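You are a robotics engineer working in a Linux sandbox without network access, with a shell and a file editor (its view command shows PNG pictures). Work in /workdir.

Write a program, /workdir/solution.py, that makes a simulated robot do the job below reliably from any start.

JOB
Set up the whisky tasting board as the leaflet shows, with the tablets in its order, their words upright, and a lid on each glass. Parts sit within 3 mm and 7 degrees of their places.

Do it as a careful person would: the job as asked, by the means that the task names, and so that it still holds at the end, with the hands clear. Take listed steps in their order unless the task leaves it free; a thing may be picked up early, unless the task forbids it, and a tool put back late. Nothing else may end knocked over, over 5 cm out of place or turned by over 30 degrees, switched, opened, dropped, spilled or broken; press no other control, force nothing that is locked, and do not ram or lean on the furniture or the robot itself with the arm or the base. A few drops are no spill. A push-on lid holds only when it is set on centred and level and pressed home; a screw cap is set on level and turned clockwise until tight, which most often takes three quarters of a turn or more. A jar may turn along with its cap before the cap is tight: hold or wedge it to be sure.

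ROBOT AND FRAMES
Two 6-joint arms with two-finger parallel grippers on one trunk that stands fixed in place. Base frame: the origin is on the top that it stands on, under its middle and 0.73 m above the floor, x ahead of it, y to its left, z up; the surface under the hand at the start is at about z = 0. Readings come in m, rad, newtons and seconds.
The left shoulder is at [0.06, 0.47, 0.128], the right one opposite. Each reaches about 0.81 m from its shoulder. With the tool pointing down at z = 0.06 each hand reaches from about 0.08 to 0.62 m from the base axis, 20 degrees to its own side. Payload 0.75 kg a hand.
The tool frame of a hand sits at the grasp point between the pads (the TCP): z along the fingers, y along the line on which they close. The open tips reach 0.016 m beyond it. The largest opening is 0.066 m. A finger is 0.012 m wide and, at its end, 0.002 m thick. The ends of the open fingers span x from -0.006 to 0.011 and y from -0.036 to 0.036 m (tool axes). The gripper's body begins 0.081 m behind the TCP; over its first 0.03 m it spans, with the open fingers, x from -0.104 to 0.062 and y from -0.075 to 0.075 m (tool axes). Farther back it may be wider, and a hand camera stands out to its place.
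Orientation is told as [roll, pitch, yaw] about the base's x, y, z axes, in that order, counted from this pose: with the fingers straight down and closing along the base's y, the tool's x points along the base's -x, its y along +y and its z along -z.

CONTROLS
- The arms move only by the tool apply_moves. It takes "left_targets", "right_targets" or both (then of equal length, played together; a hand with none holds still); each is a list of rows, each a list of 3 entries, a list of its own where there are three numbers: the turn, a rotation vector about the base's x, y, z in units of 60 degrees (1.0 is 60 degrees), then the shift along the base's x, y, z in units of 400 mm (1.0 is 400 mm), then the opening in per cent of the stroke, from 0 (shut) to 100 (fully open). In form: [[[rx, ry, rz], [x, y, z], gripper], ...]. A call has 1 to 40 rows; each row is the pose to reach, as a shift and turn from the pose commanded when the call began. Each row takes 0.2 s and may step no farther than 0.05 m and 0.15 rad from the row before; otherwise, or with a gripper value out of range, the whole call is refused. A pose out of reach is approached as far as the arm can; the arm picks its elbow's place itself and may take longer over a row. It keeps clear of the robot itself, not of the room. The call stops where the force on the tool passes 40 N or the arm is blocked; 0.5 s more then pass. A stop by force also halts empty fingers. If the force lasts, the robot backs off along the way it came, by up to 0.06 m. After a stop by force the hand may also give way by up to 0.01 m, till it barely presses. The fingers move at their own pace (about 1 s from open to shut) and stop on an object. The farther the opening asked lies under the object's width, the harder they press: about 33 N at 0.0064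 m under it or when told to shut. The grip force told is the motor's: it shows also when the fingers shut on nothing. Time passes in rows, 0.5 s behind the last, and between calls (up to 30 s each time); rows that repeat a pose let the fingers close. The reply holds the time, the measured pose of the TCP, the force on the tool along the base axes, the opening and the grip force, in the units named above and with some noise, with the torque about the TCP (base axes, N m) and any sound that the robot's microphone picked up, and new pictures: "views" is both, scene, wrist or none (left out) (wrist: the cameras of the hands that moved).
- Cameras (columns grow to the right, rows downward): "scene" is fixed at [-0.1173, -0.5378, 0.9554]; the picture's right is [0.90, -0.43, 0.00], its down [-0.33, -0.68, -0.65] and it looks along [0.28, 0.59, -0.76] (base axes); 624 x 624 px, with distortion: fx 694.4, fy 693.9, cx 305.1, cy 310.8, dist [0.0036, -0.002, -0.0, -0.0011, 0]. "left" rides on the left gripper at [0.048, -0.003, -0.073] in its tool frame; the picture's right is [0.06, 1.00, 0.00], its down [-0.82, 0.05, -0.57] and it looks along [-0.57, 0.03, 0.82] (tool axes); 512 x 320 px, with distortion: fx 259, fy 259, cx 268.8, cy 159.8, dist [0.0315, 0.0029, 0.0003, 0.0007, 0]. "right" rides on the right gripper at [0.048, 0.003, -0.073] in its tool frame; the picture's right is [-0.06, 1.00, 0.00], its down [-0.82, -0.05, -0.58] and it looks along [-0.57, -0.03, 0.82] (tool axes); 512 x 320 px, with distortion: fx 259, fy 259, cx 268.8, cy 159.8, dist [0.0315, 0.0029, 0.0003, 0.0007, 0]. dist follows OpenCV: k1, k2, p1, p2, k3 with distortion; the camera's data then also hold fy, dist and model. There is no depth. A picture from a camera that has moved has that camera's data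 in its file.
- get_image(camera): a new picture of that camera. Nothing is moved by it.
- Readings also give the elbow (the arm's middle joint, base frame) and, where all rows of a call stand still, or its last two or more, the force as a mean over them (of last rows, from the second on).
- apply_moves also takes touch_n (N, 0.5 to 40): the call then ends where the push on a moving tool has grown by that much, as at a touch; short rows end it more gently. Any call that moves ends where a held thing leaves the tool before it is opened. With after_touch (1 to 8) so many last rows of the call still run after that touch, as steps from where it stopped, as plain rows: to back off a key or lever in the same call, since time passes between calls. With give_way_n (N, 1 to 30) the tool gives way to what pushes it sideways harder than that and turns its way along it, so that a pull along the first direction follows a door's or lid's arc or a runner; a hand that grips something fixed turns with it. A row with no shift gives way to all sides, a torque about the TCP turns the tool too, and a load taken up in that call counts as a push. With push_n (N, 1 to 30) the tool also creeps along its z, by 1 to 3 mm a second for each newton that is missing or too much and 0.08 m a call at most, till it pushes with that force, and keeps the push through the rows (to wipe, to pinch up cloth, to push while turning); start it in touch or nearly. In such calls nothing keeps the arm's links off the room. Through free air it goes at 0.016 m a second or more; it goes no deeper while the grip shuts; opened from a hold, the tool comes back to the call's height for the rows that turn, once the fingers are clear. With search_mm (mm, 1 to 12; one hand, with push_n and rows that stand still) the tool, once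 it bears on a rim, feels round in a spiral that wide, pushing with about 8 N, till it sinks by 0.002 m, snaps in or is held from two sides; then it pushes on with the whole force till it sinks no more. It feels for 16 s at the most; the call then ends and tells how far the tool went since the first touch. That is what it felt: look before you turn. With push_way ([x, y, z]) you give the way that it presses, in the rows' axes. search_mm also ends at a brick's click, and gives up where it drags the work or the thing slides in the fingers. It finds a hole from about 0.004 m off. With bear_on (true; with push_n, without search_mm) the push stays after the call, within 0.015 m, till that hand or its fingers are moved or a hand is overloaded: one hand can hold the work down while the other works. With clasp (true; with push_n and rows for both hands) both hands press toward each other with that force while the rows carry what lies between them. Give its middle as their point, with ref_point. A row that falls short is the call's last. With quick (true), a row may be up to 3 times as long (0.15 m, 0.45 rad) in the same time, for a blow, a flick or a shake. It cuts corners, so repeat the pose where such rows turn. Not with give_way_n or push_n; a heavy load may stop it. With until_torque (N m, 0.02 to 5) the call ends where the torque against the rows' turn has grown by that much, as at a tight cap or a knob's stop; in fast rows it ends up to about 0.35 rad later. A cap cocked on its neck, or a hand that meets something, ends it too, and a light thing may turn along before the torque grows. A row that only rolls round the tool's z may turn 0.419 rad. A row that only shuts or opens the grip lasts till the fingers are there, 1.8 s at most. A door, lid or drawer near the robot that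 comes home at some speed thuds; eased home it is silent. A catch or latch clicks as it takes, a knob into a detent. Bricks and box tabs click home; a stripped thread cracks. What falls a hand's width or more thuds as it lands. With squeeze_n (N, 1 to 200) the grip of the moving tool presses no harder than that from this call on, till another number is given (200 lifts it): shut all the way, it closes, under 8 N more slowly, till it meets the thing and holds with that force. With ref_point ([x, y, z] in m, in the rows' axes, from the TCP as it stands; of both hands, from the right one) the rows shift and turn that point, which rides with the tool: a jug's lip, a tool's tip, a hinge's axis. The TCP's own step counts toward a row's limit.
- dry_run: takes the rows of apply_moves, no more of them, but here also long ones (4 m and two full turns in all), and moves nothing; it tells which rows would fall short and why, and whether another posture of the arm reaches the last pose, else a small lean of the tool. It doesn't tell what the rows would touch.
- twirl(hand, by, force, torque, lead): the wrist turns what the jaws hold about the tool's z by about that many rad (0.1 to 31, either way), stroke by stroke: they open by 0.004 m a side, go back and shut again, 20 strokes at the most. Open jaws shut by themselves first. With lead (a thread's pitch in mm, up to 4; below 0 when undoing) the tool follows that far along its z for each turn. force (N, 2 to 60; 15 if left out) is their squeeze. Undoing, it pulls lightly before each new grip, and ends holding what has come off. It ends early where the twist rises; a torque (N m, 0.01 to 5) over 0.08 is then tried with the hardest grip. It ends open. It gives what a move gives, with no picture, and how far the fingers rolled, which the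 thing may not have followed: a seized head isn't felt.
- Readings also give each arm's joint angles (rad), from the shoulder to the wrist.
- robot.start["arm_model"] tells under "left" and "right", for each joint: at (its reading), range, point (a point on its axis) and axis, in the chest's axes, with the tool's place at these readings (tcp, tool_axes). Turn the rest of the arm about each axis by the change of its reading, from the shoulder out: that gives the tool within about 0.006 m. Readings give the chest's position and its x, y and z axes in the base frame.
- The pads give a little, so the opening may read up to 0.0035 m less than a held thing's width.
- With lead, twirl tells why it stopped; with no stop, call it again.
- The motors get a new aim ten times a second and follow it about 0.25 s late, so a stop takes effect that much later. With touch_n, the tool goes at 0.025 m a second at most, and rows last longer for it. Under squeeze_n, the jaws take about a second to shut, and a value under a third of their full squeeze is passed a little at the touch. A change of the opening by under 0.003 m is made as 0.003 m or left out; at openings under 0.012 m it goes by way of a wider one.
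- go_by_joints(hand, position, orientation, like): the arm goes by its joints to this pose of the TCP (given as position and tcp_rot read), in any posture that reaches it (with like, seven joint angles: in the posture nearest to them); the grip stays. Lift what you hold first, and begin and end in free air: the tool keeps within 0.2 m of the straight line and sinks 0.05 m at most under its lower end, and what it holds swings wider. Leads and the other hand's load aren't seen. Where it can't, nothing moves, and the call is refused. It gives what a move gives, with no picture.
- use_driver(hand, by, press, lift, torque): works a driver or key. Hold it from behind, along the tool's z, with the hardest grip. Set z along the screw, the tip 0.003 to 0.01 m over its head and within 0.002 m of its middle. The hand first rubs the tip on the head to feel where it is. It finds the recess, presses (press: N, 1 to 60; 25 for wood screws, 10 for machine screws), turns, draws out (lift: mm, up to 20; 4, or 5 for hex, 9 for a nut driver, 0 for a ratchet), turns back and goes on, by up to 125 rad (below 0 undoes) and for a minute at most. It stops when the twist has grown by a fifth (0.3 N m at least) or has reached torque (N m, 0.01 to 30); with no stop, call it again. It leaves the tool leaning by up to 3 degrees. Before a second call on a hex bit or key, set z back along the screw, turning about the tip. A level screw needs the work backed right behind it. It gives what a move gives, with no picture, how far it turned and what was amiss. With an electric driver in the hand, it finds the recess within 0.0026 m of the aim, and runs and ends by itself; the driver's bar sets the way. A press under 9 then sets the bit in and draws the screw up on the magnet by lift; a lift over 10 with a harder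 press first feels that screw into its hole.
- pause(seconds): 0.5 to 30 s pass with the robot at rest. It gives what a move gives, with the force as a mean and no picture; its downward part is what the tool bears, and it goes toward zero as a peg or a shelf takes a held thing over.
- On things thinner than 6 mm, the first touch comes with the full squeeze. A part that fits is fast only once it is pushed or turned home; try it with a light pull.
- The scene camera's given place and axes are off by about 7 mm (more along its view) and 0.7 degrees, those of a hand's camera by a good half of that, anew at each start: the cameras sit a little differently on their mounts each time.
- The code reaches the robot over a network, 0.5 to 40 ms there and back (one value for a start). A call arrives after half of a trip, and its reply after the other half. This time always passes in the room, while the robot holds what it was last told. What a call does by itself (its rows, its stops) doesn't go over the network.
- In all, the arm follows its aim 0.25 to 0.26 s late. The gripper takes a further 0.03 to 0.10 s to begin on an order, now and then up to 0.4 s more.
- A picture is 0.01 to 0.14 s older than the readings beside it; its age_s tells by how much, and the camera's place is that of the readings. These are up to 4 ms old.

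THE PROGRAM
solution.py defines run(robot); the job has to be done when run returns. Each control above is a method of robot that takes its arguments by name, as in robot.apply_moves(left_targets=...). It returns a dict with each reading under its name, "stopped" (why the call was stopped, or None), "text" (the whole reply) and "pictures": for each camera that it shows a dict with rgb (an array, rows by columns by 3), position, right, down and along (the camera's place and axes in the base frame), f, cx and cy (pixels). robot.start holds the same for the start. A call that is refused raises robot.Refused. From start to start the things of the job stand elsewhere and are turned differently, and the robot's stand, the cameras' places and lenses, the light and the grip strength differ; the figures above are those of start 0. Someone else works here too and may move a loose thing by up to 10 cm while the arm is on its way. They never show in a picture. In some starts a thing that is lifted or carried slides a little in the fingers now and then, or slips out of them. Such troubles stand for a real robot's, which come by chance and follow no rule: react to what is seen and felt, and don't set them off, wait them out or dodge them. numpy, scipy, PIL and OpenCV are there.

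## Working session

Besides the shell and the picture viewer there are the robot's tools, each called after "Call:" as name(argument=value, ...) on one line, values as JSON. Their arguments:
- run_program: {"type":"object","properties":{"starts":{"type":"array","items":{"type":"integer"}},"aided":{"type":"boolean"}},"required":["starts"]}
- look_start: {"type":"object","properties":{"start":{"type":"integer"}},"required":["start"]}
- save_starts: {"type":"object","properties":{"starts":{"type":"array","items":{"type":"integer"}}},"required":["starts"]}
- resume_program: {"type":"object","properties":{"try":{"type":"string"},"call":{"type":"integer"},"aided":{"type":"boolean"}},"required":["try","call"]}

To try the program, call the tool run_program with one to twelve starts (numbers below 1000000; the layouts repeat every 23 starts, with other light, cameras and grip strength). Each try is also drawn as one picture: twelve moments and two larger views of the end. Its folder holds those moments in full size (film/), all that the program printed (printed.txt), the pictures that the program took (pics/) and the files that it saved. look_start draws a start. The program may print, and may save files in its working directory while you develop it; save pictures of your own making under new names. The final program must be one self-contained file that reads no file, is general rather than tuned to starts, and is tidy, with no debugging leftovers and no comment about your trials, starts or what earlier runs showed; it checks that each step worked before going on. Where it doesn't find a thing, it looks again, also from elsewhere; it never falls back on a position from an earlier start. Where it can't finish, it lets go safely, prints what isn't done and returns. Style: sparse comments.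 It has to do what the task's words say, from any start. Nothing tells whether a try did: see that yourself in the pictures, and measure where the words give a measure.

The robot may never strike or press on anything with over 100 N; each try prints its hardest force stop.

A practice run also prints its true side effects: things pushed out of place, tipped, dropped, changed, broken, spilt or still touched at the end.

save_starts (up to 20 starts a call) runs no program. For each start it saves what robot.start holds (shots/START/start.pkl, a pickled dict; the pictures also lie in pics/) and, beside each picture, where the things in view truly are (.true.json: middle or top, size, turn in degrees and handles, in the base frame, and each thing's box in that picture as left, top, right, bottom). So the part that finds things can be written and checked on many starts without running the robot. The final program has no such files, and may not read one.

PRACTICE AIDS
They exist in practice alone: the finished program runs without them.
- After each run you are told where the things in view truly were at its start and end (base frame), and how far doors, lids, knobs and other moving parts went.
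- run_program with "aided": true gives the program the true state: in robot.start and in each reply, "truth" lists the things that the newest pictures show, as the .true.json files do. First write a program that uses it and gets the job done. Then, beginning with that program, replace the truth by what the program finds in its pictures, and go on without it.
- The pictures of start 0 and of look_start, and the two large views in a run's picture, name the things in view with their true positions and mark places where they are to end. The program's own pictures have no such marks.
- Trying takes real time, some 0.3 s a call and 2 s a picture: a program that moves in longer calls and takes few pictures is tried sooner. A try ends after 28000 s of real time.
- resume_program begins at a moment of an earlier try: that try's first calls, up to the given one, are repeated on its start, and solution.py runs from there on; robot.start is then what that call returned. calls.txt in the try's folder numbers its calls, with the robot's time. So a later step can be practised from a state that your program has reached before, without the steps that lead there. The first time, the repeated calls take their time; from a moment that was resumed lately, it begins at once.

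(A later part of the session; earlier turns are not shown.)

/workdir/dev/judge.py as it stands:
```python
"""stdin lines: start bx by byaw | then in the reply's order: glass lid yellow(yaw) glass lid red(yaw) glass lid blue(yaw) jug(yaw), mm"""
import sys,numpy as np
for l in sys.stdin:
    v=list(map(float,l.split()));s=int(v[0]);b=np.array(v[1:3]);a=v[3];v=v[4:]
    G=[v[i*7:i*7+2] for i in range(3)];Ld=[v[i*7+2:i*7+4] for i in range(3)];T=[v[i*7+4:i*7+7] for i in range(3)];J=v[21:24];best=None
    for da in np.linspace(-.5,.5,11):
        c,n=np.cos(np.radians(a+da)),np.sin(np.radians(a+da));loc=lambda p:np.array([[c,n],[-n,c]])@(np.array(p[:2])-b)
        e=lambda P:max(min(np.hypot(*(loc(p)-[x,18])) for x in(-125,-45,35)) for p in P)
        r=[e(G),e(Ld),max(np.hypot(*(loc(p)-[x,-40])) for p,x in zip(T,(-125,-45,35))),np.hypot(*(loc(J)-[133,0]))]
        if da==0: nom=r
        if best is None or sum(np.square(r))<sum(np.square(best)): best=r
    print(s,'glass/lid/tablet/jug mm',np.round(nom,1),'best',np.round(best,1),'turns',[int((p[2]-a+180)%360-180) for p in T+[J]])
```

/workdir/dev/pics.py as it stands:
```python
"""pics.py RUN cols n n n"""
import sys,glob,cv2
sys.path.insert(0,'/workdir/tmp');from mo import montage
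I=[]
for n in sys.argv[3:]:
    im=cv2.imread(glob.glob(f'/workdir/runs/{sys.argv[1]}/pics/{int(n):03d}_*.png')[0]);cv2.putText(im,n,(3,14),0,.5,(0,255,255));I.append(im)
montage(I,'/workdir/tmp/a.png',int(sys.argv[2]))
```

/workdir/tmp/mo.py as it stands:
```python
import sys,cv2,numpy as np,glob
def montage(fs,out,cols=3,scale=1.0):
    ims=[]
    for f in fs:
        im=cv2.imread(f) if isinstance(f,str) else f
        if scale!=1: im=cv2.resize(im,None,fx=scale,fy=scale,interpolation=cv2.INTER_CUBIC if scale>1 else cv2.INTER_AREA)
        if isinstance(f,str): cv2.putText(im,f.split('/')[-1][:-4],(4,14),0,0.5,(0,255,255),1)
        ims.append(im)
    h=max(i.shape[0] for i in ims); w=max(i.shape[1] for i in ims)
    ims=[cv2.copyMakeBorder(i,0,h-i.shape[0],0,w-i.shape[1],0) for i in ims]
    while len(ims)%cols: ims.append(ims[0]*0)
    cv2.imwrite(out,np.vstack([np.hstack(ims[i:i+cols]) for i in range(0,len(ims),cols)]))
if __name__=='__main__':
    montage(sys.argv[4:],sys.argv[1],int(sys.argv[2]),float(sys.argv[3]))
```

Call:
run_program(starts=[412,413,414,415,416,417,418,419,420,421,422,423])

```text
start 412: the program ran to its end; ended at 906 s after 659 calls; force stops 0; side effects: none; picture: runs/033_start412/film.png
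truly, at the start (base frame, m): tasting board middle [0.41, 0.203, 0.012], turned -96.0 degrees; nosing glass middle [0.211, 0.364, 0.063], turned -160.0 degrees; nosing lid middle [0.279, 0.122, 0.013], turned -96.0 degrees; yellow tablet middle [0.263, 0.32, 0.027], turned -90.0 degrees; nosing glass middle [0.42, 0.496, 0.063], turned -95.0 degrees; nosing lid middle [0.194, 0.055, 0.013], turned -120.0 degrees; red tablet middle [0.263, 0.25, 0.027], turned -90.0 degrees; nosing glass middle [0.099, 0.094, 0.063], turned -116.0 degrees; nosing lid middle [0.341, -0.024, 0.013], turned 81.0 degrees; blue tablet middle [0.263, 0.39, 0.027], turned -90.0 degrees; little jug middle [0.45, -0.131, 0.034], turned -126.0 degrees; perished seal middle [0.458, -0.44, 0.004], turned 90.0 degrees; optic top middle [0.458, -0.36, 0.01], turned 90.0 degrees; sight glass middle [0.458, -0.28, 0.026], turned 90.0 degrees; optic leaflet middle [0.627, -0.32, 0.133], turned -90.0 degrees; corked nut middle [0.458, -0.21, 0.021], turned 90.0 degrees
truly, at the end (base frame, m): tasting board middle [0.41, 0.203, 0.012], turned -96.0 degrees; nosing glass middle [0.44, 0.326, 0.077], turned -164.0 degrees; nosing lid middle [0.424, 0.166, 0.145], turned -100.0 degrees; yellow tablet middle [0.382, 0.33, 0.031], turned -96.0 degrees; nosing glass middle [0.424, 0.166, 0.077], turned -100.0 degrees; nosing lid middle [0.431, 0.246, 0.145], turned -125.0 degrees; red tablet middle [0.374, 0.252, 0.031], turned -96.0 degrees; nosing glass middle [0.432, 0.246, 0.077], turned -166.0 degrees; nosing lid middle [0.441, 0.325, 0.145], turned 85.0 degrees; blue tablet middle [0.366, 0.172, 0.031], turned -96.0 degrees; little jug middle [0.398, 0.07, 0.048], turned -96.0 degrees; new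 seal middle [0.328, -0.44, 0.004], turned 90.0 degrees; perished seal middle [0.458, -0.44, 0.004], turned 90.0 degrees; optic top middle [0.458, -0.36, 0.01], turned 90.0 degrees; sight glass middle [0.458, -0.28, 0.026], turned 90.0 degrees; optic leaflet middle [0.627, -0.32, 0.133], turned -90.0 degrees
Looking again, since the blue tablet is not where it was.

start 413: the program ran to its end; ended at 693 s after 470 calls; force stops 0; side effects: none; picture: runs/033_start413/film.png
truly, at the start (base frame, m): tasting board middle [0.323, 0.168, 0.012], turned -89.0 degrees; nosing glass middle [0.355, 0.497, 0.063], turned -53.0 degrees; nosing lid middle [0.056, 0.307, 0.013], turned -120.0 degrees; yellow tablet middle [0.163, 0.27, 0.027], turned -90.0 degrees; nosing glass middle [0.281, 0.394, 0.063], turned -89.0 degrees; nosing lid middle [0.164, 0.069, 0.013], turned -45.0 degrees; red tablet middle [0.163, 0.2, 0.027], turned -90.0 degrees; nosing glass middle [0.421, -0.066, 0.063], turned 53.0 degrees; nosing lid middle [0.128, -0.053, 0.013], turned 35.0 degrees; blue tablet middle [0.163, 0.34, 0.027], turned -90.0 degrees; little jug middle [0.292, -0.1, 0.034], turned -76.0 degrees; tasting board leaflet middle [0.52, 0.201, 0.133], turned -90.0 degrees; scrap tray middle [0.228, -0.235, 0.011], turned -90.0 degrees; corked nut middle [0.358, -0.26, 0.021], turned 90.0 degrees
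truly, at the end (base frame, m): tasting board middle [0.323, 0.168, 0.012], turned -89.0 degrees; nosing glass middle [0.34, 0.214, 0.077], turned -51.0 degrees; nosing lid middle [0.339, 0.295, 0.145], turned -118.0 degrees; yellow tablet middle [0.281, 0.292, 0.031], turned -89.0 degrees; nosing glass middle [0.341, 0.134, 0.077], turned -88.0 degrees; nosing lid middle [0.341, 0.135, 0.145], turned -43.0 degrees; red tablet middle [0.283, 0.212, 0.031], turned -89.0 degrees; nosing glass middle [0.339, 0.294, 0.077], turned 53.0 degrees; nosing lid middle [0.341, 0.214, 0.145], turned 37.0 degrees; blue tablet middle [0.284, 0.133, 0.031], turned -89.0 degrees; little jug middle [0.325, 0.035, 0.048], turned -90.0 degrees; optic top middle [0.358, -0.41, 0.01], turned 90.0 degrees; sight glass middle [0.358, -0.33, 0.026], turned 90.0 degrees; optic leaflet middle [0.527, -0.37, 0.133], turned -90.0 degrees; perished seal middle [0.358, -0.49, 0.004], turned 90.0 degrees; corked nut middle [0.358, -0.26, 0.021], turned 90.0 degrees

start 414: the program ran to its end; ended at 761 s after 479 calls; force stops 0; side effects: none; picture: runs/033_start414/film.png
truly, at the start (base frame, m): tasting board middle [0.381, 0.131, 0.012], turned -80.0 degrees; nosing glass middle [0.452, 0.46, 0.063], turned 172.0 degrees; nosing lid middle [0.098, 0.15, 0.013], turned -116.0 degrees; yellow tablet middle [0.213, 0.27, 0.027], turned -90.0 degrees; nosing glass middle [0.337, 0.374, 0.063], turned 101.0 degrees; nosing lid middle [0.152, 0.046, 0.013], turned -66.0 degrees; red tablet middle [0.213, 0.2, 0.027], turned -90.0 degrees; nosing glass middle [0.41, -0.148, 0.063], turned 134.0 degrees; nosing lid middle [0.118, -0.12, 0.013], turned 62.0 degrees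; blue tablet middle [0.213, 0.34, 0.027], turned -90.0 degrees; little jug middle [0.225, -0.06, 0.034], turned 113.0 degrees; perished seal middle [0.408, -0.49, 0.004], turned 90.0 degrees; optic top middle [0.408, -0.41, 0.01], turned 90.0 degrees; sight glass middle [0.408, -0.33, 0.026], turned 90.0 degrees; new seal middle [0.278, -0.49, 0.004], turned 90.0 degrees; optic leaflet middle [0.577, -0.37, 0.133], turned -90.0 degrees
truly, at the end (base frame, m): tasting board middle [0.381, 0.131, 0.012], turned -80.0 degrees; nosing glass middle [0.39, 0.179, 0.077], turned 169.0 degrees; nosing lid middle [0.405, 0.1, 0.145], turned -120.0 degrees; yellow tablet middle [0.32, 0.247, 0.031], turned -80.0 degrees; nosing glass middle [0.405, 0.099, 0.077], turned 96.0 degrees; nosing lid middle [0.39, 0.178, 0.145], turned -54.0 degrees; red tablet middle [0.334, 0.168, 0.031], turned -80.0 degrees; nosing glass middle [0.377, 0.257, 0.077], turned 129.0 degrees; nosing lid middle [0.377, 0.257, 0.145], turned 72.0 degrees; blue tablet middle [0.347, 0.09, 0.031], turned -80.0 degrees; little jug middle [0.404, 0.0, 0.048], turned -80.0 degrees; optic top middle [0.408, -0.41, 0.01], turned 90.0 degrees; new seal middle [0.278, -0.49, 0.004], turned 90.0 degrees; sight glass middle [0.408, -0.33, 0.026], turned 90.0 degrees; perished seal middle [0.408, -0.49, 0.004], turned 90.0 degrees; optic leaflet middle [0.577, -0.37, 0.133], turned -90.0 degrees
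Looking again, since the lid is not where it was.

start 415: the program ran to its end; ended at 697 s after 483 calls; force stops 0; side effects: none; picture: runs/033_start415/film.png
truly, at the start (base frame, m): tasting board middle [0.368, 0.138, 0.012], turned -80.0 degrees; nosing glass middle [0.301, 0.393, 0.063], turned -37.0 degrees; nosing lid middle [0.231, 0.093, 0.013], turned -97.0 degrees; yellow tablet middle [0.213, 0.27, 0.027], turned -90.0 degrees; nosing glass middle [0.466, 0.427, 0.063], turned -158.0 degrees; nosing lid middle [0.141, 0.133, 0.013], turned 126.0 degrees; red tablet middle [0.213, 0.2, 0.027], turned -90.0 degrees; nosing glass middle [0.412, -0.113, 0.063], turned 133.0 degrees; nosing lid middle [0.171, 0.018, 0.013], turned 20.0 degrees; blue tablet middle [0.213, 0.34, 0.027], turned -90.0 degrees; little jug middle [0.23, -0.088, 0.034], turned 79.0 degrees; perished seal middle [0.408, -0.49, 0.004], turned 90.0 degrees; optic top middle [0.408, -0.41, 0.01], turned 90.0 degrees; sight glass middle [0.408, -0.33, 0.026], turned 90.0 degrees; new seal middle [0.278, -0.49, 0.004], turned 90.0 degrees; optic leaflet middle [0.577, -0.37, 0.133], turned -90.0 degrees
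truly, at the end (base frame, m): tasting board middle [0.369, 0.138, 0.012], turned -81.0 degrees; nosing glass middle [0.392, 0.107, 0.077], turned -43.0 degrees; nosing lid middle [0.38, 0.186, 0.145], turned -101.0 degrees; yellow tablet middle [0.31, 0.254, 0.031], turned -80.0 degrees; nosing glass middle [0.379, 0.186, 0.077], turned -163.0 degrees; nosing lid middle [0.366, 0.265, 0.145], turned 122.0 degrees; red tablet middle [0.323, 0.175, 0.031], turned -80.0 degrees; nosing glass middle [0.366, 0.265, 0.077], turned 142.0 degrees; nosing lid middle [0.393, 0.106, 0.145], turned 14.0 degrees; blue tablet middle [0.336, 0.096, 0.031], turned -80.0 degrees; little jug middle [0.392, 0.007, 0.048], turned -80.0 degrees; optic top middle [0.408, -0.41, 0.01], turned 90.0 degrees; sight glass middle [0.408, -0.33, 0.026], turned 90.0 degrees; new seal middle [0.278, -0.49, 0.004], turned 90.0 degrees; perished seal middle [0.408, -0.49, 0.004], turned 90.0 degrees; optic leaflet middle [0.577, -0.37, 0.133], turned -90.0 degrees

start 416: the program ran to its end; ended at 760 s after 510 calls; force stops 0; side effects: none; picture: runs/033_start416/film.png
truly, at the start (base frame, m): tasting board middle [0.394, 0.156, 0.012], turned 81.0 degrees; nosing glass middle [0.338, 0.487, 0.063], turned -76.0 degrees; nosing lid middle [0.258, 0.497, 0.013], turned 104.0 degrees; yellow tablet middle [0.263, 0.27, 0.027], turned -90.0 degrees; nosing glass middle [0.452, 0.462, 0.063], turned -20.0 degrees; nosing lid middle [0.183, 0.208, 0.013], turned 29.0 degrees; red tablet middle [0.263, 0.2, 0.027], turned -90.0 degrees; nosing glass middle [0.352, -0.113, 0.063], turned 111.0 degrees; nosing lid middle [0.148, -0.077, 0.013], turned -18.0 degrees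; blue tablet middle [0.263, 0.34, 0.027], turned -90.0 degrees; little jug middle [0.221, 0.066, 0.034], turned -163.0 degrees; scrap tray middle [0.328, -0.235, 0.011], turned -90.0 degrees; corked nut middle [0.458, -0.26, 0.021], turned 90.0 degrees; tasting board leaflet middle [0.606, 0.16, 0.133], turned -89.0 degrees; sight glass middle [0.458, -0.33, 0.026], turned 90.0 degrees
truly, at the end (base frame, m): tasting board middle [0.395, 0.154, 0.012], turned 81.0 degrees; nosing glass middle [0.371, 0.113, 0.077], turned -85.0 degrees; nosing lid middle [0.357, 0.032, 0.145], turned 141.0 degrees; yellow tablet middle [0.415, 0.024, 0.031], turned 80.0 degrees; nosing glass middle [0.358, 0.032, 0.077], turned -15.0 degrees; nosing lid middle [0.371, 0.113, 0.145], turned 35.0 degrees; red tablet middle [0.427, 0.102, 0.031], turned 81.0 degrees; nosing glass middle [0.382, 0.191, 0.077], turned 115.0 degrees; nosing lid middle [0.383, 0.192, 0.145], turned -9.0 degrees; blue tablet middle [0.44, 0.182, 0.031], turned 81.0 degrees; little jug middle [0.416, 0.286, 0.048], turned 81.0 degrees; new seal middle [0.328, -0.49, 0.004], turned 90.0 degrees; optic top middle [0.458, -0.41, 0.01], turned 90.0 degrees; sight glass middle [0.458, -0.33, 0.026], turned 90.0 degrees; perished seal middle [0.458, -0.49, 0.004], turned 90.0 degrees; scrap tray middle [0.328, -0.235, 0.011], turned -90.0 degrees

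start 417: the program ran to its end; ended at 679 s after 460 calls; force stops 0; side effects: none; picture: runs/033_start417/film.png
truly, at the start (base frame, m): tasting board middle [0.37, 0.177, 0.012], turned -89.0 degrees; nosing glass middle [0.096, 0.194, 0.063], turned 102.0 degrees; nosing lid middle [0.245, 0.089, 0.013], turned 88.0 degrees; yellow tablet middle [0.213, 0.27, 0.027], turned -90.0 degrees; nosing glass middle [0.486, 0.428, 0.063], turned -5.0 degrees; nosing lid middle [0.06, 0.097, 0.013], turned 44.0 degrees; red tablet middle [0.213, 0.2, 0.027], turned -90.0 degrees; nosing glass middle [0.223, -0.007, 0.063], turned 84.0 degrees; nosing lid middle [0.116, -0.074, 0.013], turned 170.0 degrees; blue tablet middle [0.213, 0.34, 0.027], turned -90.0 degrees; little jug middle [0.143, 0.105, 0.034], turned 80.0 degrees; scrap tray middle [0.278, -0.235, 0.011], turned -90.0 degrees; tasting board leaflet middle [0.574, 0.14, 0.133], turned -90.0 degrees; corked nut middle [0.408, -0.26, 0.021], turned 90.0 degrees; sight glass middle [0.408, -0.33, 0.026], turned 90.0 degrees
truly, at the end (base frame, m): tasting board middle [0.37, 0.177, 0.012], turned -89.0 degrees; nosing glass middle [0.386, 0.302, 0.077], turned 103.0 degrees; nosing lid middle [0.388, 0.141, 0.145], turned 89.0 degrees; yellow tablet middle [0.327, 0.301, 0.031], turned -89.0 degrees; nosing glass middle [0.388, 0.142, 0.077], turned -3.0 degrees; nosing lid middle [0.386, 0.223, 0.145], turned 44.0 degrees; red tablet middle [0.329, 0.221, 0.031], turned -89.0 degrees; nosing glass middle [0.386, 0.223, 0.077], turned 84.0 degrees; nosing lid middle [0.386, 0.301, 0.145], turned 170.0 degrees; blue tablet middle [0.331, 0.142, 0.031], turned -89.0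 degrees; little jug middle [0.373, 0.045, 0.048], turned -89.0 degrees; optic top middle [0.408, -0.41, 0.01], turned 90.0 degrees; sight glass middle [0.408, -0.33, 0.026], turned 90.0 degrees; new seal middle [0.278, -0.49, 0.004], turned 90.0 degrees; perished seal middle [0.408, -0.49, 0.004], turned 90.0 degrees; optic leaflet middle [0.577, -0.37, 0.133], turned -90.0 degrees
Looking again, since the jug is not where it was.

start 418: the program ran to its end; ended at 912 s after 529 calls; force stops 0; side effects: none; picture: runs/033_start418/film.png
truly, at the start (base frame, m): tasting board middle [0.341, 0.132, 0.012], turned -108.0 degrees; nosing glass middle [0.279, 0.446, 0.063], turned 151.0 degrees; nosing lid middle [0.14, 0.278, 0.013], turned -107.0 degrees; yellow tablet middle [0.213, 0.27, 0.027], turned -90.0 degrees; nosing glass middle [0.412, 0.443, 0.063], turned 141.0 degrees; nosing lid middle [0.142, -0.101, 0.013], turned 105.0 degrees; red tablet middle [0.213, 0.2, 0.027], turned -90.0 degrees; nosing glass middle [0.405, -0.171, 0.063], turned 120.0 degrees; nosing lid middle [0.128, 0.1, 0.013], turned -160.0 degrees; blue tablet middle [0.213, 0.34, 0.027], turned -90.0 degrees; little jug middle [0.314, -0.108, 0.034], turned -73.0 degrees; perished seal middle [0.408, -0.49, 0.004], turned 90.0 degrees; optic top middle [0.408, -0.41, 0.01], turned 90.0 degrees; sight glass middle [0.408, -0.33, 0.026], turned 90.0 degrees; new seal middle [0.278, -0.49, 0.004], turned 90.0 degrees; optic leaflet middle [0.577, -0.37, 0.133], turned -90.0 degrees
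truly, at the end (base frame, m): tasting board middle [0.341, 0.132, 0.012], turned -108.0 degrees; nosing glass middle [0.347, 0.094, 0.077], turned 148.0 degrees; nosing lid middle [0.373, 0.17, 0.145], turned -109.0 degrees; yellow tablet middle [0.342, 0.263, 0.031], turned -108.0 degrees; nosing glass middle [0.372, 0.17, 0.077], turned 138.0 degrees; nosing lid middle [0.397, 0.245, 0.145], turned 103.0 degrees; red tablet middle [0.317, 0.186, 0.031], turned -108.0 degrees; nosing glass middle [0.397, 0.246, 0.077], turned 117.0 degrees; nosing lid middle [0.347, 0.094, 0.145], turned -165.0 degrees; blue tablet middle [0.292, 0.111, 0.031], turned -108.0 degrees; little jug middle [0.301, 0.005, 0.048], turned -108.0 degrees; optic top middle [0.408, -0.41, 0.01], turned 90.0 degrees; sight glass middle [0.408, -0.33, 0.026], turned 90.0 degrees; new seal middle [0.278, -0.49, 0.004], turned 90.0 degrees; perished seal middle [0.408, -0.49, 0.004], turned 90.0 degrees; optic leaflet middle [0.577, -0.37, 0.133], turned -90.0 degrees
Looking again, since the blue tablet is not where it was.

start 419: the program ran to its end; ended at 814 s after 539 calls; force stops 0; side effects: none; picture: runs/033_start419/film.png
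truly, at the start (base frame, m): tasting board middle [0.446, 0.225, 0.012], turned -95.0 degrees; nosing glass middle [0.116, 0.338, 0.063], turned -98.0 degrees; nosing lid middle [0.298, 0.019, 0.013], turned 59.0 degrees; yellow tablet middle [0.263, 0.32, 0.027], turned -90.0 degrees; nosing glass middle [0.297, 0.133, 0.063], turned -51.0 degrees; nosing lid middle [0.349, -0.068, 0.013], turned 73.0 degrees; red tablet middle [0.263, 0.25, 0.027], turned -90.0 degrees; nosing glass middle [0.43, -0.119, 0.063], turned 73.0 degrees; nosing lid middle [0.465, -0.008, 0.013], turned -150.0 degrees; blue tablet middle [0.263, 0.39, 0.027], turned -90.0 degrees; little jug middle [0.106, 0.108, 0.034], turned -158.0 degrees; scrap tray middle [0.328, -0.185, 0.011], turned -90.0 degrees; corked nut middle [0.458, -0.21, 0.021], turned 90.0 degrees; sight glass middle [0.458, -0.28, 0.026], turned 90.0 degrees; tasting board leaflet middle [0.627, 0.21, 0.133], turned -90.0 degrees; optic top middle [0.458, -0.36, 0.01], turned 90.0 degrees
truly, at the end (base frame, m): tasting board middle [0.446, 0.225, 0.012], turned -95.0 degrees; nosing glass middle [0.467, 0.267, 0.077], turned -11.0 degrees; nosing lid middle [0.461, 0.189, 0.145], turned 55.0 degrees; yellow tablet middle [0.416, 0.352, 0.031], turned -95.0 degrees; nosing glass middle [0.461, 0.189, 0.077], turned -56.0 degrees; nosing lid middle [0.467, 0.267, 0.145], turned 69.0 degrees; red tablet middle [0.41, 0.272, 0.031], turned -95.0 degrees; nosing glass middle [0.474, 0.349, 0.077], turned 68.0 degrees; nosing lid middle [0.474, 0.349, 0.145], turned -140.0 degrees; blue tablet middle [0.403, 0.193, 0.031], turned -95.0 degrees; little jug middle [0.437, 0.092, 0.048], turned -94.0 degrees; new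 seal middle [0.328, -0.44, 0.004], turned 90.0 degrees; perished seal middle [0.458, -0.44, 0.004], turned 90.0 degrees; optic top middle [0.458, -0.36, 0.01], turned 90.0 degrees; sight glass middle [0.458, -0.28, 0.026], turned 90.0 degrees; optic leaflet middle [0.627, -0.32, 0.133], turned -90.0 degrees

start 420: the program ran to its end; ended at 690 s after 454 calls; force stops 0; side effects: none; picture: runs/033_start420/film.png
truly, at the start (base frame, m): tasting board middle [0.33, 0.178, 0.012], turned -96.0 degrees; nosing glass middle [0.097, 0.23, 0.063], turned 129.0 degrees; nosing lid middle [0.233, -0.047, 0.013], turned 51.0 degrees; yellow tablet middle [0.213, 0.27, 0.027], turned -90.0 degrees; nosing glass middle [0.414, 0.437, 0.063], turned 63.0 degrees; nosing lid middle [0.197, 0.098, 0.013], turned -170.0 degrees; red tablet middle [0.213, 0.2, 0.027], turned -90.0 degrees; nosing glass middle [0.388, -0.148, 0.063], turned 52.0 degrees; nosing lid middle [0.105, 0.105, 0.013], turned -159.0 degrees; blue tablet middle [0.213, 0.34, 0.027], turned -90.0 degrees; little jug middle [0.138, -0.156, 0.034], turned -163.0 degrees; optic top middle [0.408, -0.41, 0.01], turned 90.0 degrees; perished seal middle [0.408, -0.49, 0.004], turned 90.0 degrees; sight glass middle [0.408, -0.33, 0.026], turned 90.0 degrees; optic leaflet middle [0.577, -0.37, 0.133], turned -90.0 degrees; corked nut middle [0.408, -0.26, 0.021], turned 90.0 degrees
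truly, at the end (base frame, m): tasting board middle [0.331, 0.178, 0.012], turned -96.0 degrees; nosing glass middle [0.354, 0.221, 0.077], turned 123.0 degrees; nosing lid middle [0.362, 0.299, 0.145], turned 44.0 degrees; yellow tablet middle [0.303, 0.307, 0.031], turned -96.0 degrees; nosing glass middle [0.345, 0.141, 0.077], turned 58.0 degrees; nosing lid middle [0.344, 0.142, 0.145], turned -174.0 degrees; red tablet middle [0.296, 0.226, 0.031], turned -96.0 degrees; nosing glass middle [0.361, 0.3, 0.077], turned 46.0 degrees; nosing lid middle [0.354, 0.221, 0.145], turned -165.0 degrees; blue tablet middle [0.287, 0.147, 0.031], turned -96.0 degrees; little jug middle [0.318, 0.046, 0.048], turned -96.0 degrees; optic top middle [0.408, -0.41, 0.01], turned 90.0 degrees; sight glass middle [0.408, -0.33, 0.026], turned 90.0 degrees; perished seal middle [0.408, -0.49, 0.004], turned 90.0 degrees; optic leaflet middle [0.577, -0.37, 0.133], turned -90.0 degrees; corked nut middle [0.408, -0.26, 0.021], turned 90.0 degrees

start 421: the program ran to its end; ended at 672 s after 459 calls; force stops 0; side effects: none; picture: runs/033_start421/film.png
truly, at the start (base frame, m): tasting board middle [0.374, 0.216, 0.012], turned -86.0 degrees; nosing glass middle [0.326, 0.461, 0.063], turned -33.0 degrees; nosing lid middle [0.211, 0.128, 0.013], turned -159.0 degrees; yellow tablet middle [0.213, 0.32, 0.027], turned -90.0 degrees; nosing glass middle [0.487, 0.445, 0.063], turned 63.0 degrees; nosing lid middle [0.257, -0.002, 0.013], turned -122.0 degrees; red tablet middle [0.213, 0.25, 0.027], turned -90.0 degrees; nosing glass middle [0.364, -0.014, 0.063], turned -17.0 degrees; nosing lid middle [0.428, -0.143, 0.013], turned -159.0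 degrees; blue tablet middle [0.213, 0.39, 0.027], turned -90.0 degrees; little jug middle [0.131, 0.033, 0.034], turned -149.0 degrees; perished seal middle [0.408, -0.44, 0.004], turned 90.0 degrees; optic top middle [0.408, -0.36, 0.01], turned 90.0 degrees; optic leaflet middle [0.577, -0.32, 0.133], turned -90.0 degrees; sight glass middle [0.408, -0.28, 0.026], turned 90.0 degrees; corked nut middle [0.408, -0.21, 0.021], turned 90.0 degrees
truly, at the end (base frame, m): tasting board middle [0.374, 0.215, 0.012], turned -86.0 degrees; nosing glass middle [0.39, 0.262, 0.077], turned -45.0 degrees; nosing lid middle [0.395, 0.182, 0.145], turned -158.0 degrees; yellow tablet middle [0.325, 0.337, 0.031], turned -86.0 degrees; nosing glass middle [0.394, 0.182, 0.077], turned 68.0 degrees; nosing lid middle [0.39, 0.262, 0.145], turned -119.0 degrees; red tablet middle [0.332, 0.257, 0.031], turned -86.0 degrees; nosing glass middle [0.384, 0.342, 0.077], turned -13.0 degrees; nosing lid middle [0.385, 0.343, 0.145], turned -156.0 degrees; blue tablet middle [0.338, 0.177, 0.031], turned -86.0 degrees; little jug middle [0.383, 0.083, 0.048], turned -86.0 degrees; optic top middle [0.408, -0.36, 0.01], turned 90.0 degrees; perished seal middle [0.408, -0.44, 0.004], turned 90.0 degrees; sight glass middle [0.408, -0.28, 0.026], turned 90.0 degrees; optic leaflet middle [0.577, -0.32, 0.133], turned -90.0 degrees; corked nut middle [0.408, -0.21, 0.021], turned 90.0 degrees

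start 422: the program ran to its end; ended at 823 s after 552 calls; force stops 0; side effects: none; picture: runs/033_start422/film.png
truly, at the start (base frame, m): tasting board middle [0.402, 0.234, 0.012], turned -91.0 degrees; nosing glass middle [0.389, 0.53, 0.063], turned 76.0 degrees; nosing lid middle [0.124, 0.221, 0.013], turned 126.0 degrees; yellow tablet middle [0.263, 0.32, 0.027], turned -90.0 degrees; nosing glass middle [0.306, 0.484, 0.063], turned 173.0 degrees; nosing lid middle [0.421, -0.152, 0.013], turned 0.0 degrees; red tablet middle [0.263, 0.25, 0.027], turned -90.0 degrees; nosing glass middle [0.516, -0.03, 0.063], turned 104.0 degrees; nosing lid middle [0.328, -0.013, 0.013], turned 112.0 degrees; blue tablet middle [0.263, 0.39, 0.027], turned -90.0 degrees; little jug middle [0.273, 0.084, 0.034], turned -148.0 degrees; perished seal middle [0.458, -0.44, 0.004], turned 90.0 degrees; optic top middle [0.458, -0.36, 0.01], turned 90.0 degrees; sight glass middle [0.458, -0.28, 0.026], turned 90.0 degrees; optic leaflet middle [0.627, -0.32, 0.133], turned -90.0 degrees; corked nut middle [0.458, -0.21, 0.021], turned 90.0 degrees
truly, at the end (base frame, m): tasting board middle [0.403, 0.233, 0.012], turned -90.0 degrees; nosing glass middle [0.421, 0.279, 0.077], turned 74.0 degrees; nosing lid middle [0.419, 0.199, 0.145], turned 126.0 degrees; yellow tablet middle [0.364, 0.358, 0.031], turned -90.0 degrees; nosing glass middle [0.42, 0.198, 0.077], turned 172.0 degrees; nosing lid middle [0.421, 0.358, 0.145], turned 15.0 degrees; red tablet middle [0.364, 0.278, 0.031], turned -90.0 degrees; nosing glass middle [0.422, 0.358, 0.077], turned 119.0 degrees; nosing lid middle [0.421, 0.278, 0.145], turned 108.0 degrees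; blue tablet middle [0.363, 0.197, 0.031], turned -90.0 degrees; little jug middle [0.401, 0.101, 0.048], turned -91.0 degrees; new seal middle [0.328, -0.44, 0.004], turned 90.0 degrees; perished seal middle [0.458, -0.44, 0.004], turned 90.0 degrees; optic top middle [0.458, -0.36, 0.01], turned 90.0 degrees; sight glass middle [0.458, -0.28, 0.026], turned 90.0 degrees; optic leaflet middle [0.627, -0.32, 0.133], turned -90.0 degrees
Looking again, since the lid is not where it was.

start 423: the program ran to its end; ended at 842 s after 549 calls; force stops 0; side effects: none; picture: runs/033_start423/film.png
truly, at the start (base frame, m): tasting board middle [0.359, 0.205, 0.012], turned -89.0 degrees; nosing glass middle [0.331, 0.457, 0.028], turned -113.0 degrees; nosing lid middle [0.199, 0.217, 0.013], turned 76.0 degrees; yellow tablet middle [0.263, 0.32, 0.027], turned -90.0 degrees; nosing glass middle [0.385, 0.49, 0.063], turned 128.0 degrees; nosing lid middle [0.127, 0.26, 0.013], turned 84.0 degrees; red tablet middle [0.263, 0.25, 0.027], turned -90.0 degrees; nosing glass middle [0.49, -0.064, 0.063], turned -4.0 degrees; nosing lid middle [0.477, 0.141, 0.013], turned 163.0 degrees; blue tablet middle [0.263, 0.39, 0.027], turned -90.0 degrees; little jug middle [0.31, -0.069, 0.034], turned -20.0 degrees; perished seal middle [0.458, -0.44, 0.004], turned 90.0 degrees; optic top middle [0.458, -0.36, 0.01], turned 90.0 degrees; sight glass middle [0.458, -0.28, 0.026], turned 90.0 degrees; optic leaflet middle [0.627, -0.32, 0.133], turned -90.0 degrees; corked nut middle [0.458, -0.21, 0.021], turned 90.0 degrees
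truly, at the end (base frame, m): tasting board middle [0.359, 0.205, 0.012], turned -89.0 degrees; nosing glass middle [0.377, 0.251, 0.077], turned 80.0 degrees; nosing lid middle [0.376, 0.25, 0.145], turned 77.0 degrees; yellow tablet middle [0.318, 0.329, 0.031], turned -89.0 degrees; nosing glass middle [0.378, 0.171, 0.077], turned 128.0 degrees; nosing lid middle [0.377, 0.171, 0.145], turned 84.0 degrees; red tablet middle [0.318, 0.25, 0.031], turned -89.0 degrees; nosing glass middle [0.376, 0.331, 0.077], turned -6.0 degrees; nosing lid middle [0.376, 0.331, 0.145], turned 164.0 degrees; blue tablet middle [0.32, 0.169, 0.031], turned -89.0 degrees; little jug middle [0.361, 0.072, 0.048], turned -88.0 degrees; new seal middle [0.328, -0.44, 0.004], turned 90.0 degrees; perished seal middle [0.458, -0.44, 0.004], turned 90.0 degrees; optic top middle [0.458, -0.36, 0.01], turned 90.0 degrees; sight glass middle [0.458, -0.28, 0.026], turned 90.0 degrees; optic leaflet middle [0.627, -0.32, 0.133], turned -90.0 degrees
```

```bash
cd /workdir && python3 dev/judge.py <<'E'
412 410 203 -96 440 326 424 166 382 330 -96 424 166 431 246 374 252 -96 432 246 441 325 366 172 -96 398 70 -96
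413 323 168 -89 340 214 339 295 281 292 -89 341 134 341 135 283 212 -89 339 294 341 214 284 133 -89 325 35 -90
414 381 131 -80 390 179 405 100 320 247 -80 405 99 390 178 334 168 -80 377 257 377 257 347 90 -80 404 0 -80
415 369 138 -81 392 107 380 186 310 254 -80 379 186 366 265 323 175 -80 366 265 393 106 336 96 -80 392 7 -80
416 395 154 81 371 113 357 32 415 24 80 358 32 371 113 427 102 81 382 191 383 192 440 182 81 416 286 81
417 370 177 -89 386 302 388 141 327 301 -89 388 142 386 223 329 221 -89 386 223 386 301 331 142 -89 373 45 -89
418 341 132 -108 347 94 373 170 342 263 -108 372 170 397 245 317 186 -108 397 246 347 94 292 111 -108 301 5 -108
419 446 225 -95 467 267 461 189 416 352 -95 461 189 467 267 410 272 -95 474 349 474 349 403 193 -95 437 92 -94
420 331 178 -96 354 221 362 299 303 307 -96 345 141 344 142 296 226 -96 361 300 354 221 287 147 -96 318 46 -96
421 374 215 -86 390 262 395 182 325 337 -86 394 182 390 262 332 257 -86 384 342 385 343 338 177 -86 383 83 -86
422 403 233 -90 421 279 419 199 364 358 -90 420 198 421 358 364 278 -90 422 358 421 278 363 197 -90 401 101 -91
423 359 205 -89 377 251 376 250 318 329 -89 378 171 377 171 318 250 -89 376 331 376 331 320 169 -89 361 72 -88
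E
for s in 412 418; do echo $s; grep -n "squeeze_n" runs/033_start$s/calls.txt | cut -c1-60 | head -5; sed -n 1,3p runs/033_start$s/calls.txt | cut -c1-200; ls runs/033_start$s/pics | grep png | sort -n | awk -F_ '$1>=60 && $1<=230' | tr '\n' ' '; done
```

```text
412 glass/lid/tablet/jug mm [1.1 1.6 2.  2. ] best [0.7 1.3 1.3 1. ] turns [0, 0, 0, 0]
413 glass/lid/tablet/jug mm [0.9 1.8 0.8 0.3] best [0.9 1.8 0.8 0.1] turns [0, 0, 0, -1]
414 glass/lid/tablet/jug mm [1.1 1.  0.8 0.1] best [1.  0.9 0.9 0.3] turns [0, 0, 0, 0]
415 glass/lid/tablet/jug mm [1.4 1.4 1.6 2.2] best [0.8 0.9 1.3 1.1] turns [1, 1, 1, 1]
416 glass/lid/tablet/jug mm [1.4 1.5 1.4 0.7] best [1.4 1.5 1.4 0.7] turns [-1, 0, 0, 0]
417 glass/lid/tablet/jug mm [1.4 1.5 0.9 1.2] best [1.2 1.6 0.9 1. ] turns [0, 0, 0, 0]
418 glass/lid/tablet/jug mm [0.9 1.2 1.2 1.2] best [1.  1.3 1.1 0.5] turns [0, 0, 0, 0]
419 glass/lid/tablet/jug mm [1.5 1.5 1.5 2.6] best [1.5 1.5 1.1 1.5] turns [0, 0, 0, 1]
420 glass/lid/tablet/jug mm [1.1 1.4 1.4 0.9] best [0.7 1.7 0.9 0.4] turns [0, 0, 0, 0]
421 glass/lid/tablet/jug mm [1.5 2.7 1.5 0.7] best [1.3 2.4 1.7 0.8] turns [0, 0, 0, 0]
422 glass/lid/tablet/jug mm [1.  2.2 1.  2.2] best [1.2 2.1 1.4 1.3] turns [0, 0, 0, -1]
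423 glass/lid/tablet/jug mm [1.4 1.4 1.2 0.3] best [1.  0.9 0.8 0.4] turns [0, 0, 0, 1]
412
1 0.8 s go_by_joints
2 3.6 s apply_moves
3 4.3 s go_by_joints
060_left.png 063_left.png 066_left.png 068_left.png 071_left.png 073_left.png 076_left.png 078_left.png 080_left.png 083_right.png 086_right.png 088_right.png 090_right.png 093_right.png 095_right.png 098_right.png 102_left.png 108_left.png 112_left.png 114_left.png 119_left.png 137_left.png 139_left.png 145_left.png 149_left.png 151_left.png 155_left.png 173_left.png 175_left.png 182_left.png 185_left.png 187_left.png 198_left.png 213_left.png 221_left.png 418
1 0.8 s go_by_joints
2 4.6 s apply_moves
3 5.3 s apply_moves
062_left.png 065_left.png 067_left.png 070_left.png 072_left.png 075_left.png 077_left.png 079_left.png 082_right.png 085_right.png 087_right.png 090_right.png 093_right.png 095_right.png 098_right.png 102_left.png 108_left.png 111_left.png 113_left.png 117_left.png 135_left.png 137_left.png 142_left.png 146_left.png 148_left.png 156_left.png 177_left.png 180_left.png 185_left.png 188_left.png 190_left.png 197_left.png 213_left.png 216_left.png 218_left.png 221_left.png 223_left.png 225_left.png 227_left.png 229_left.png 
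```

View /workdir/runs/033_start412/film.png

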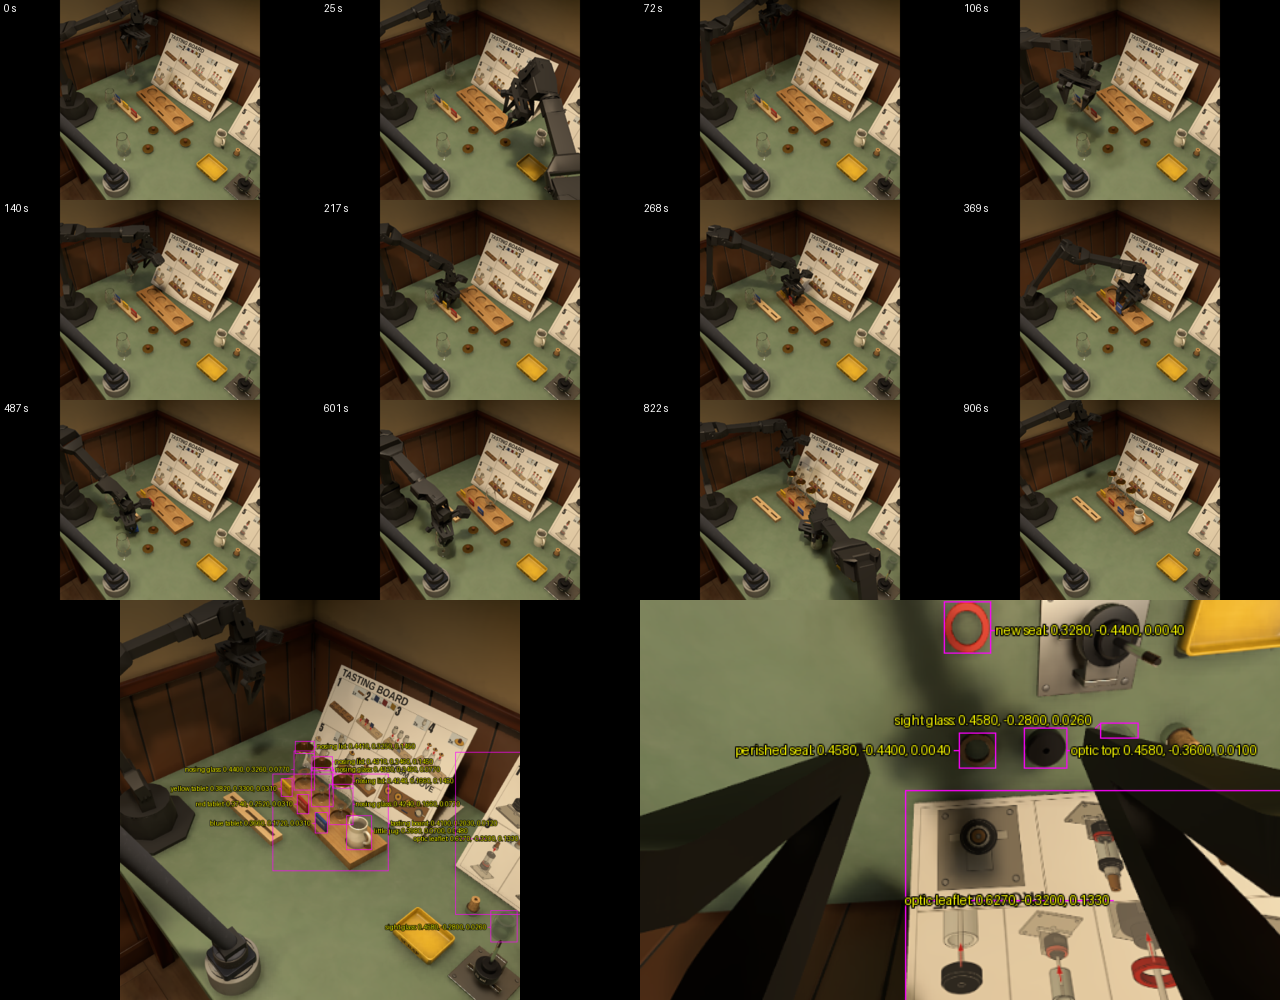

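```bash
cd /workdir && ls runs/033_start412/pics | grep png | sort -n | awk -F_ '$1>=170 && $1<=300' | tr '\n' ' '; python3 dev/pics.py 033_start418 3 185 188 190 197 213 216; cp tmp/a.png tmp/b.png; python3 dev/pics.py 033_start412 3 $(ls runs/033_start412/pics | grep png | sort -n | awk -F_ '$1>=182 {print $1}' | head -12)
```

```text
173_left.png 175_left.png 182_left.png 185_left.png 187_left.png 198_left.png 213_left.png 221_left.png 233_left.png 237_left.png 255_left.png 261_left.png 284_left.png 286_left.png 296_left.png 
```

View /workdir/tmp/a.png

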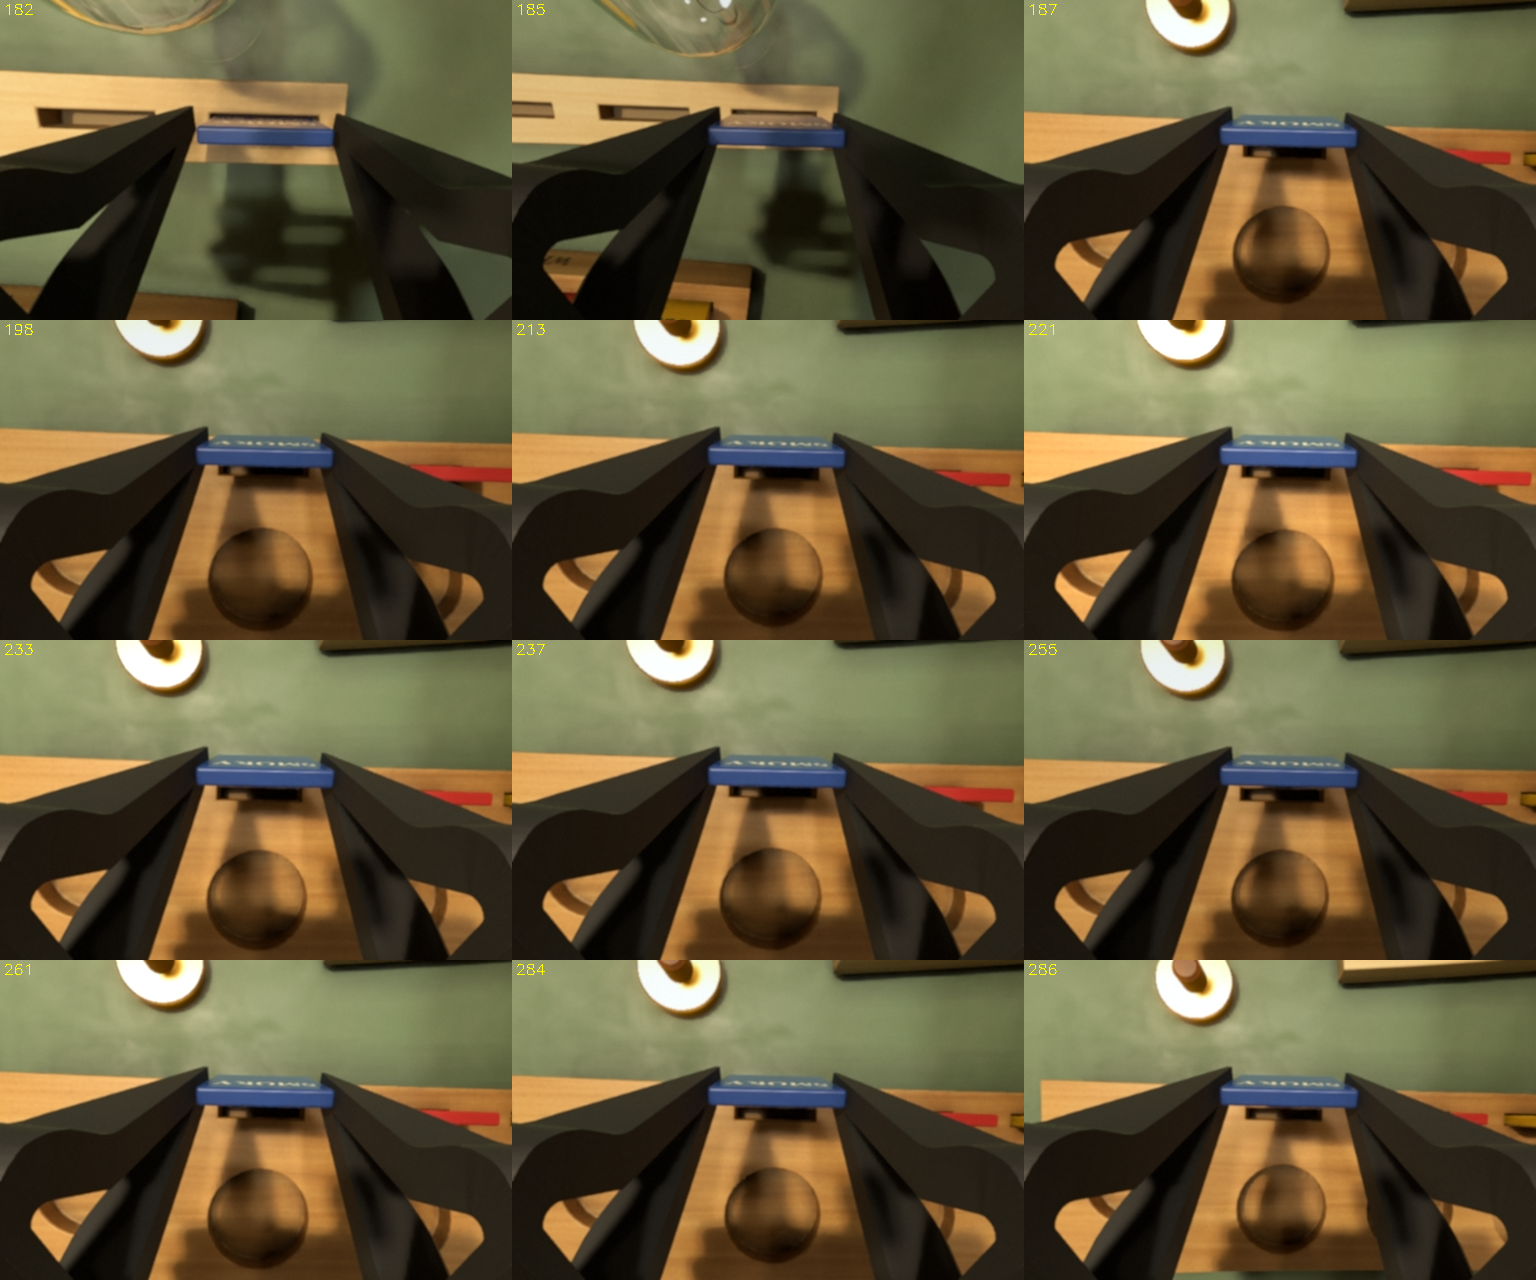

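View /workdir/tmp/b.png

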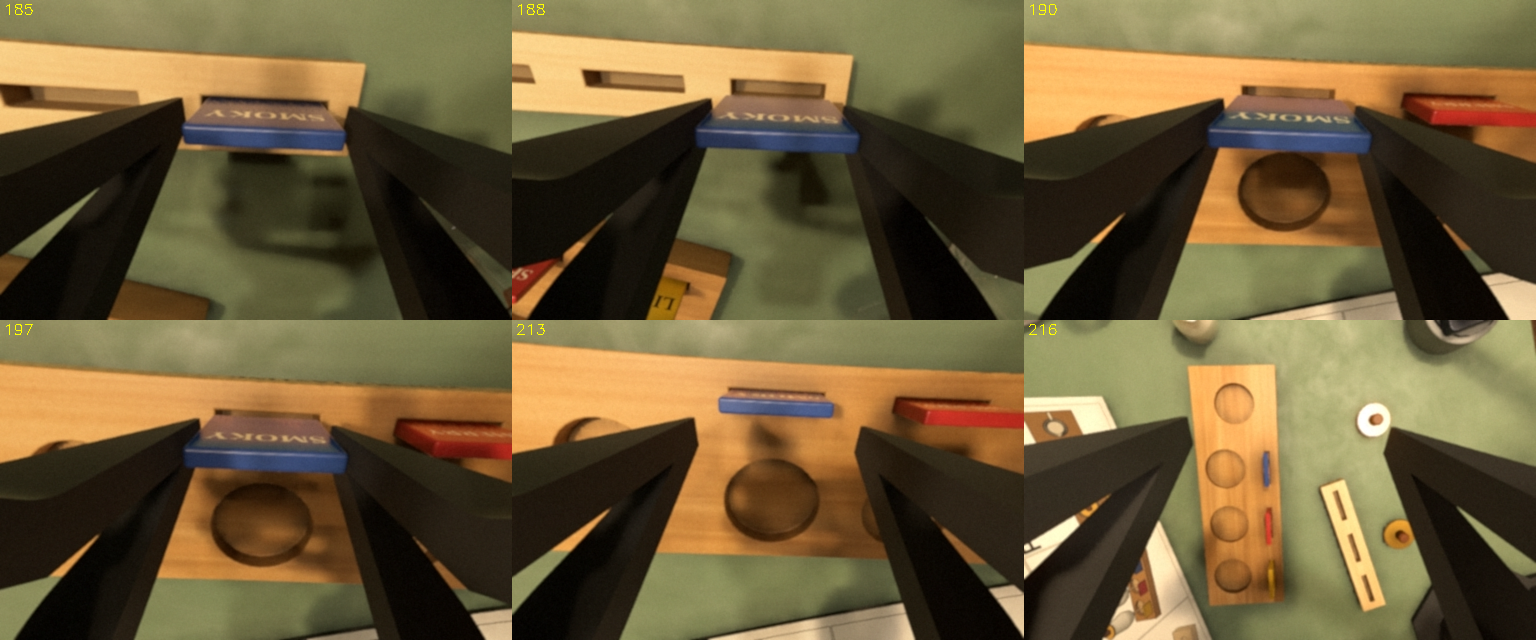

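```bash
cd /workdir && sed -n '60,200p' dev/lib.py; ls -t tmp/*.py | head; cat tmp/t7.py | head -40;  python3 dev/pics.py 033_start412 3 $(ls runs/033_start412/pics | grep png | sort -n | awk -F_ '$1>=286 {print $1}' | head -6)
```

```text
    for v in V: v.place()
    K={}
    for m in M: K.setdefault(m[0],[]).append(m[3])
    return A,{v.i:v for v in V},B,K
def delta(A,B): return np.r_[Rotation.from_matrix(B[:3,:3]@A[:3,:3].T).as_rotvec()/DEG,(B-A)[:3,3]/MM].round(1)
def mark(*a): return ''
def dump(w): return ' '.join('%s%s'%(t.name,(t.pose[:3,3]/MM).round().astype(int)) for t in w.scene.things)
def surveyed(run,quiet=True):
    """a Job as it was after the survey, worked out anew from the run's views and calibration"""
    global note
    A,V,B,K=restored(run,0);N=open(f'/workdir/runs/{run}/notes.txt').read().splitlines();n=int([l for l in N if 'STATE' in l][0].split()[0])
    L=load(run);J=Job(Still(L[0][2]));J.arms=[A['left'],A['right']];J.lens={a:View(a,L[0][2]['pictures'][a.name]) for a in J.arms}
    for a in J.arms: a.read(L[n][2])
    W=[v for i,v in V.items() if i<=n];J.look_round=lambda:W;J.calibrate=lambda v:0;J.scene.board=B;old=note
    if quiet: note=lambda*a:0
    J.survey();note=old;J.V,J.K,J.W=V,K,W
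    return J
def rebuilt(run,upto):
    """a Job as after the survey of a final build's run, from its saved pictures; J.view(n,width) gives later views"""
    global note
    old,note=note,lambda*a:0
    J=Job(Still(shot(int(run.split('start')[1])%23)));A={a.name:a for a in J.arms}
    def view(n,w=66):
        f=glob.glob(f'/workdir/runs/{run}/pics/{n:03d}_*.json')[0];a=A[f[:-5].split('_')[-1]];p=json.load(open(f));p['rgb']=cv2.imread(f[:-4]+'png')[...,::-1]
        a.width=w*MM;a.joints=a.solve(camera_pose(p)@inverse(a.given_mount));v=View(a,p);v.i=n;return v
    W=[view(n) for n in range(1,upto+1) if glob.glob(f'/workdir/runs/{run}/pics/{n:03d}_*.json')]
    J.look_round=lambda:list(W);J.look_at_board=lambda*a:[];J.survey();J.view=view;note=old
    return J
tmp/final_v8.py
tmp/t15.py
tmp/t14.py
tmp/t13.py
tmp/t12.py
tmp/t11.py
tmp/t10.py
tmp/t9.py
tmp/t8.py
tmp/heldset.py
exec(open('/workdir/dev/lib.py').read())
J=rebuilt('032_start405',96);t=[t for t in J.scene.things if t.tint=='red'][0];origin=t.pose
J.refit(t,[J.view(138,54)]);v=J.view(144,54);J.refit(t,[v],.14);g0=inverse(v.tool)@t.pose
ims=[];cases=[(J.view(147,43.1),g0)]
for n,goal,h in ((155,J.scene.goal(J.scene.places[1]),22),(197,J.scene.goal(J.scene.places[1]),22),(268,origin,17),(284,origin,17)):
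    v=J.view(n,43.1);g=max(inverse(v.tool)@turned_alike(Tablet,raised(goal,h*MM)),key=lambda g:g[:3,0]@g0[:3,0]);print(n,delta(g0,g));cases.append((v,g))
    f=fit_held(Tablet.in_hand,v.tool@g,v);ims+=[crop(v,Tablet.in_hand,v.tool@g,330,1.6),crop(v,Tablet.in_hand,f.pose,330,1.6)]
montage(ims,'tmp/a.png',4)
for a in J.arms: a.robot=a.reply=None
pickle.dump((g0,cases,{n:J.view(n,43.1) for n in (150,169,178,185,211,243,252,302,319,343)}),open('tmp/slid405.pkl','wb'))
```

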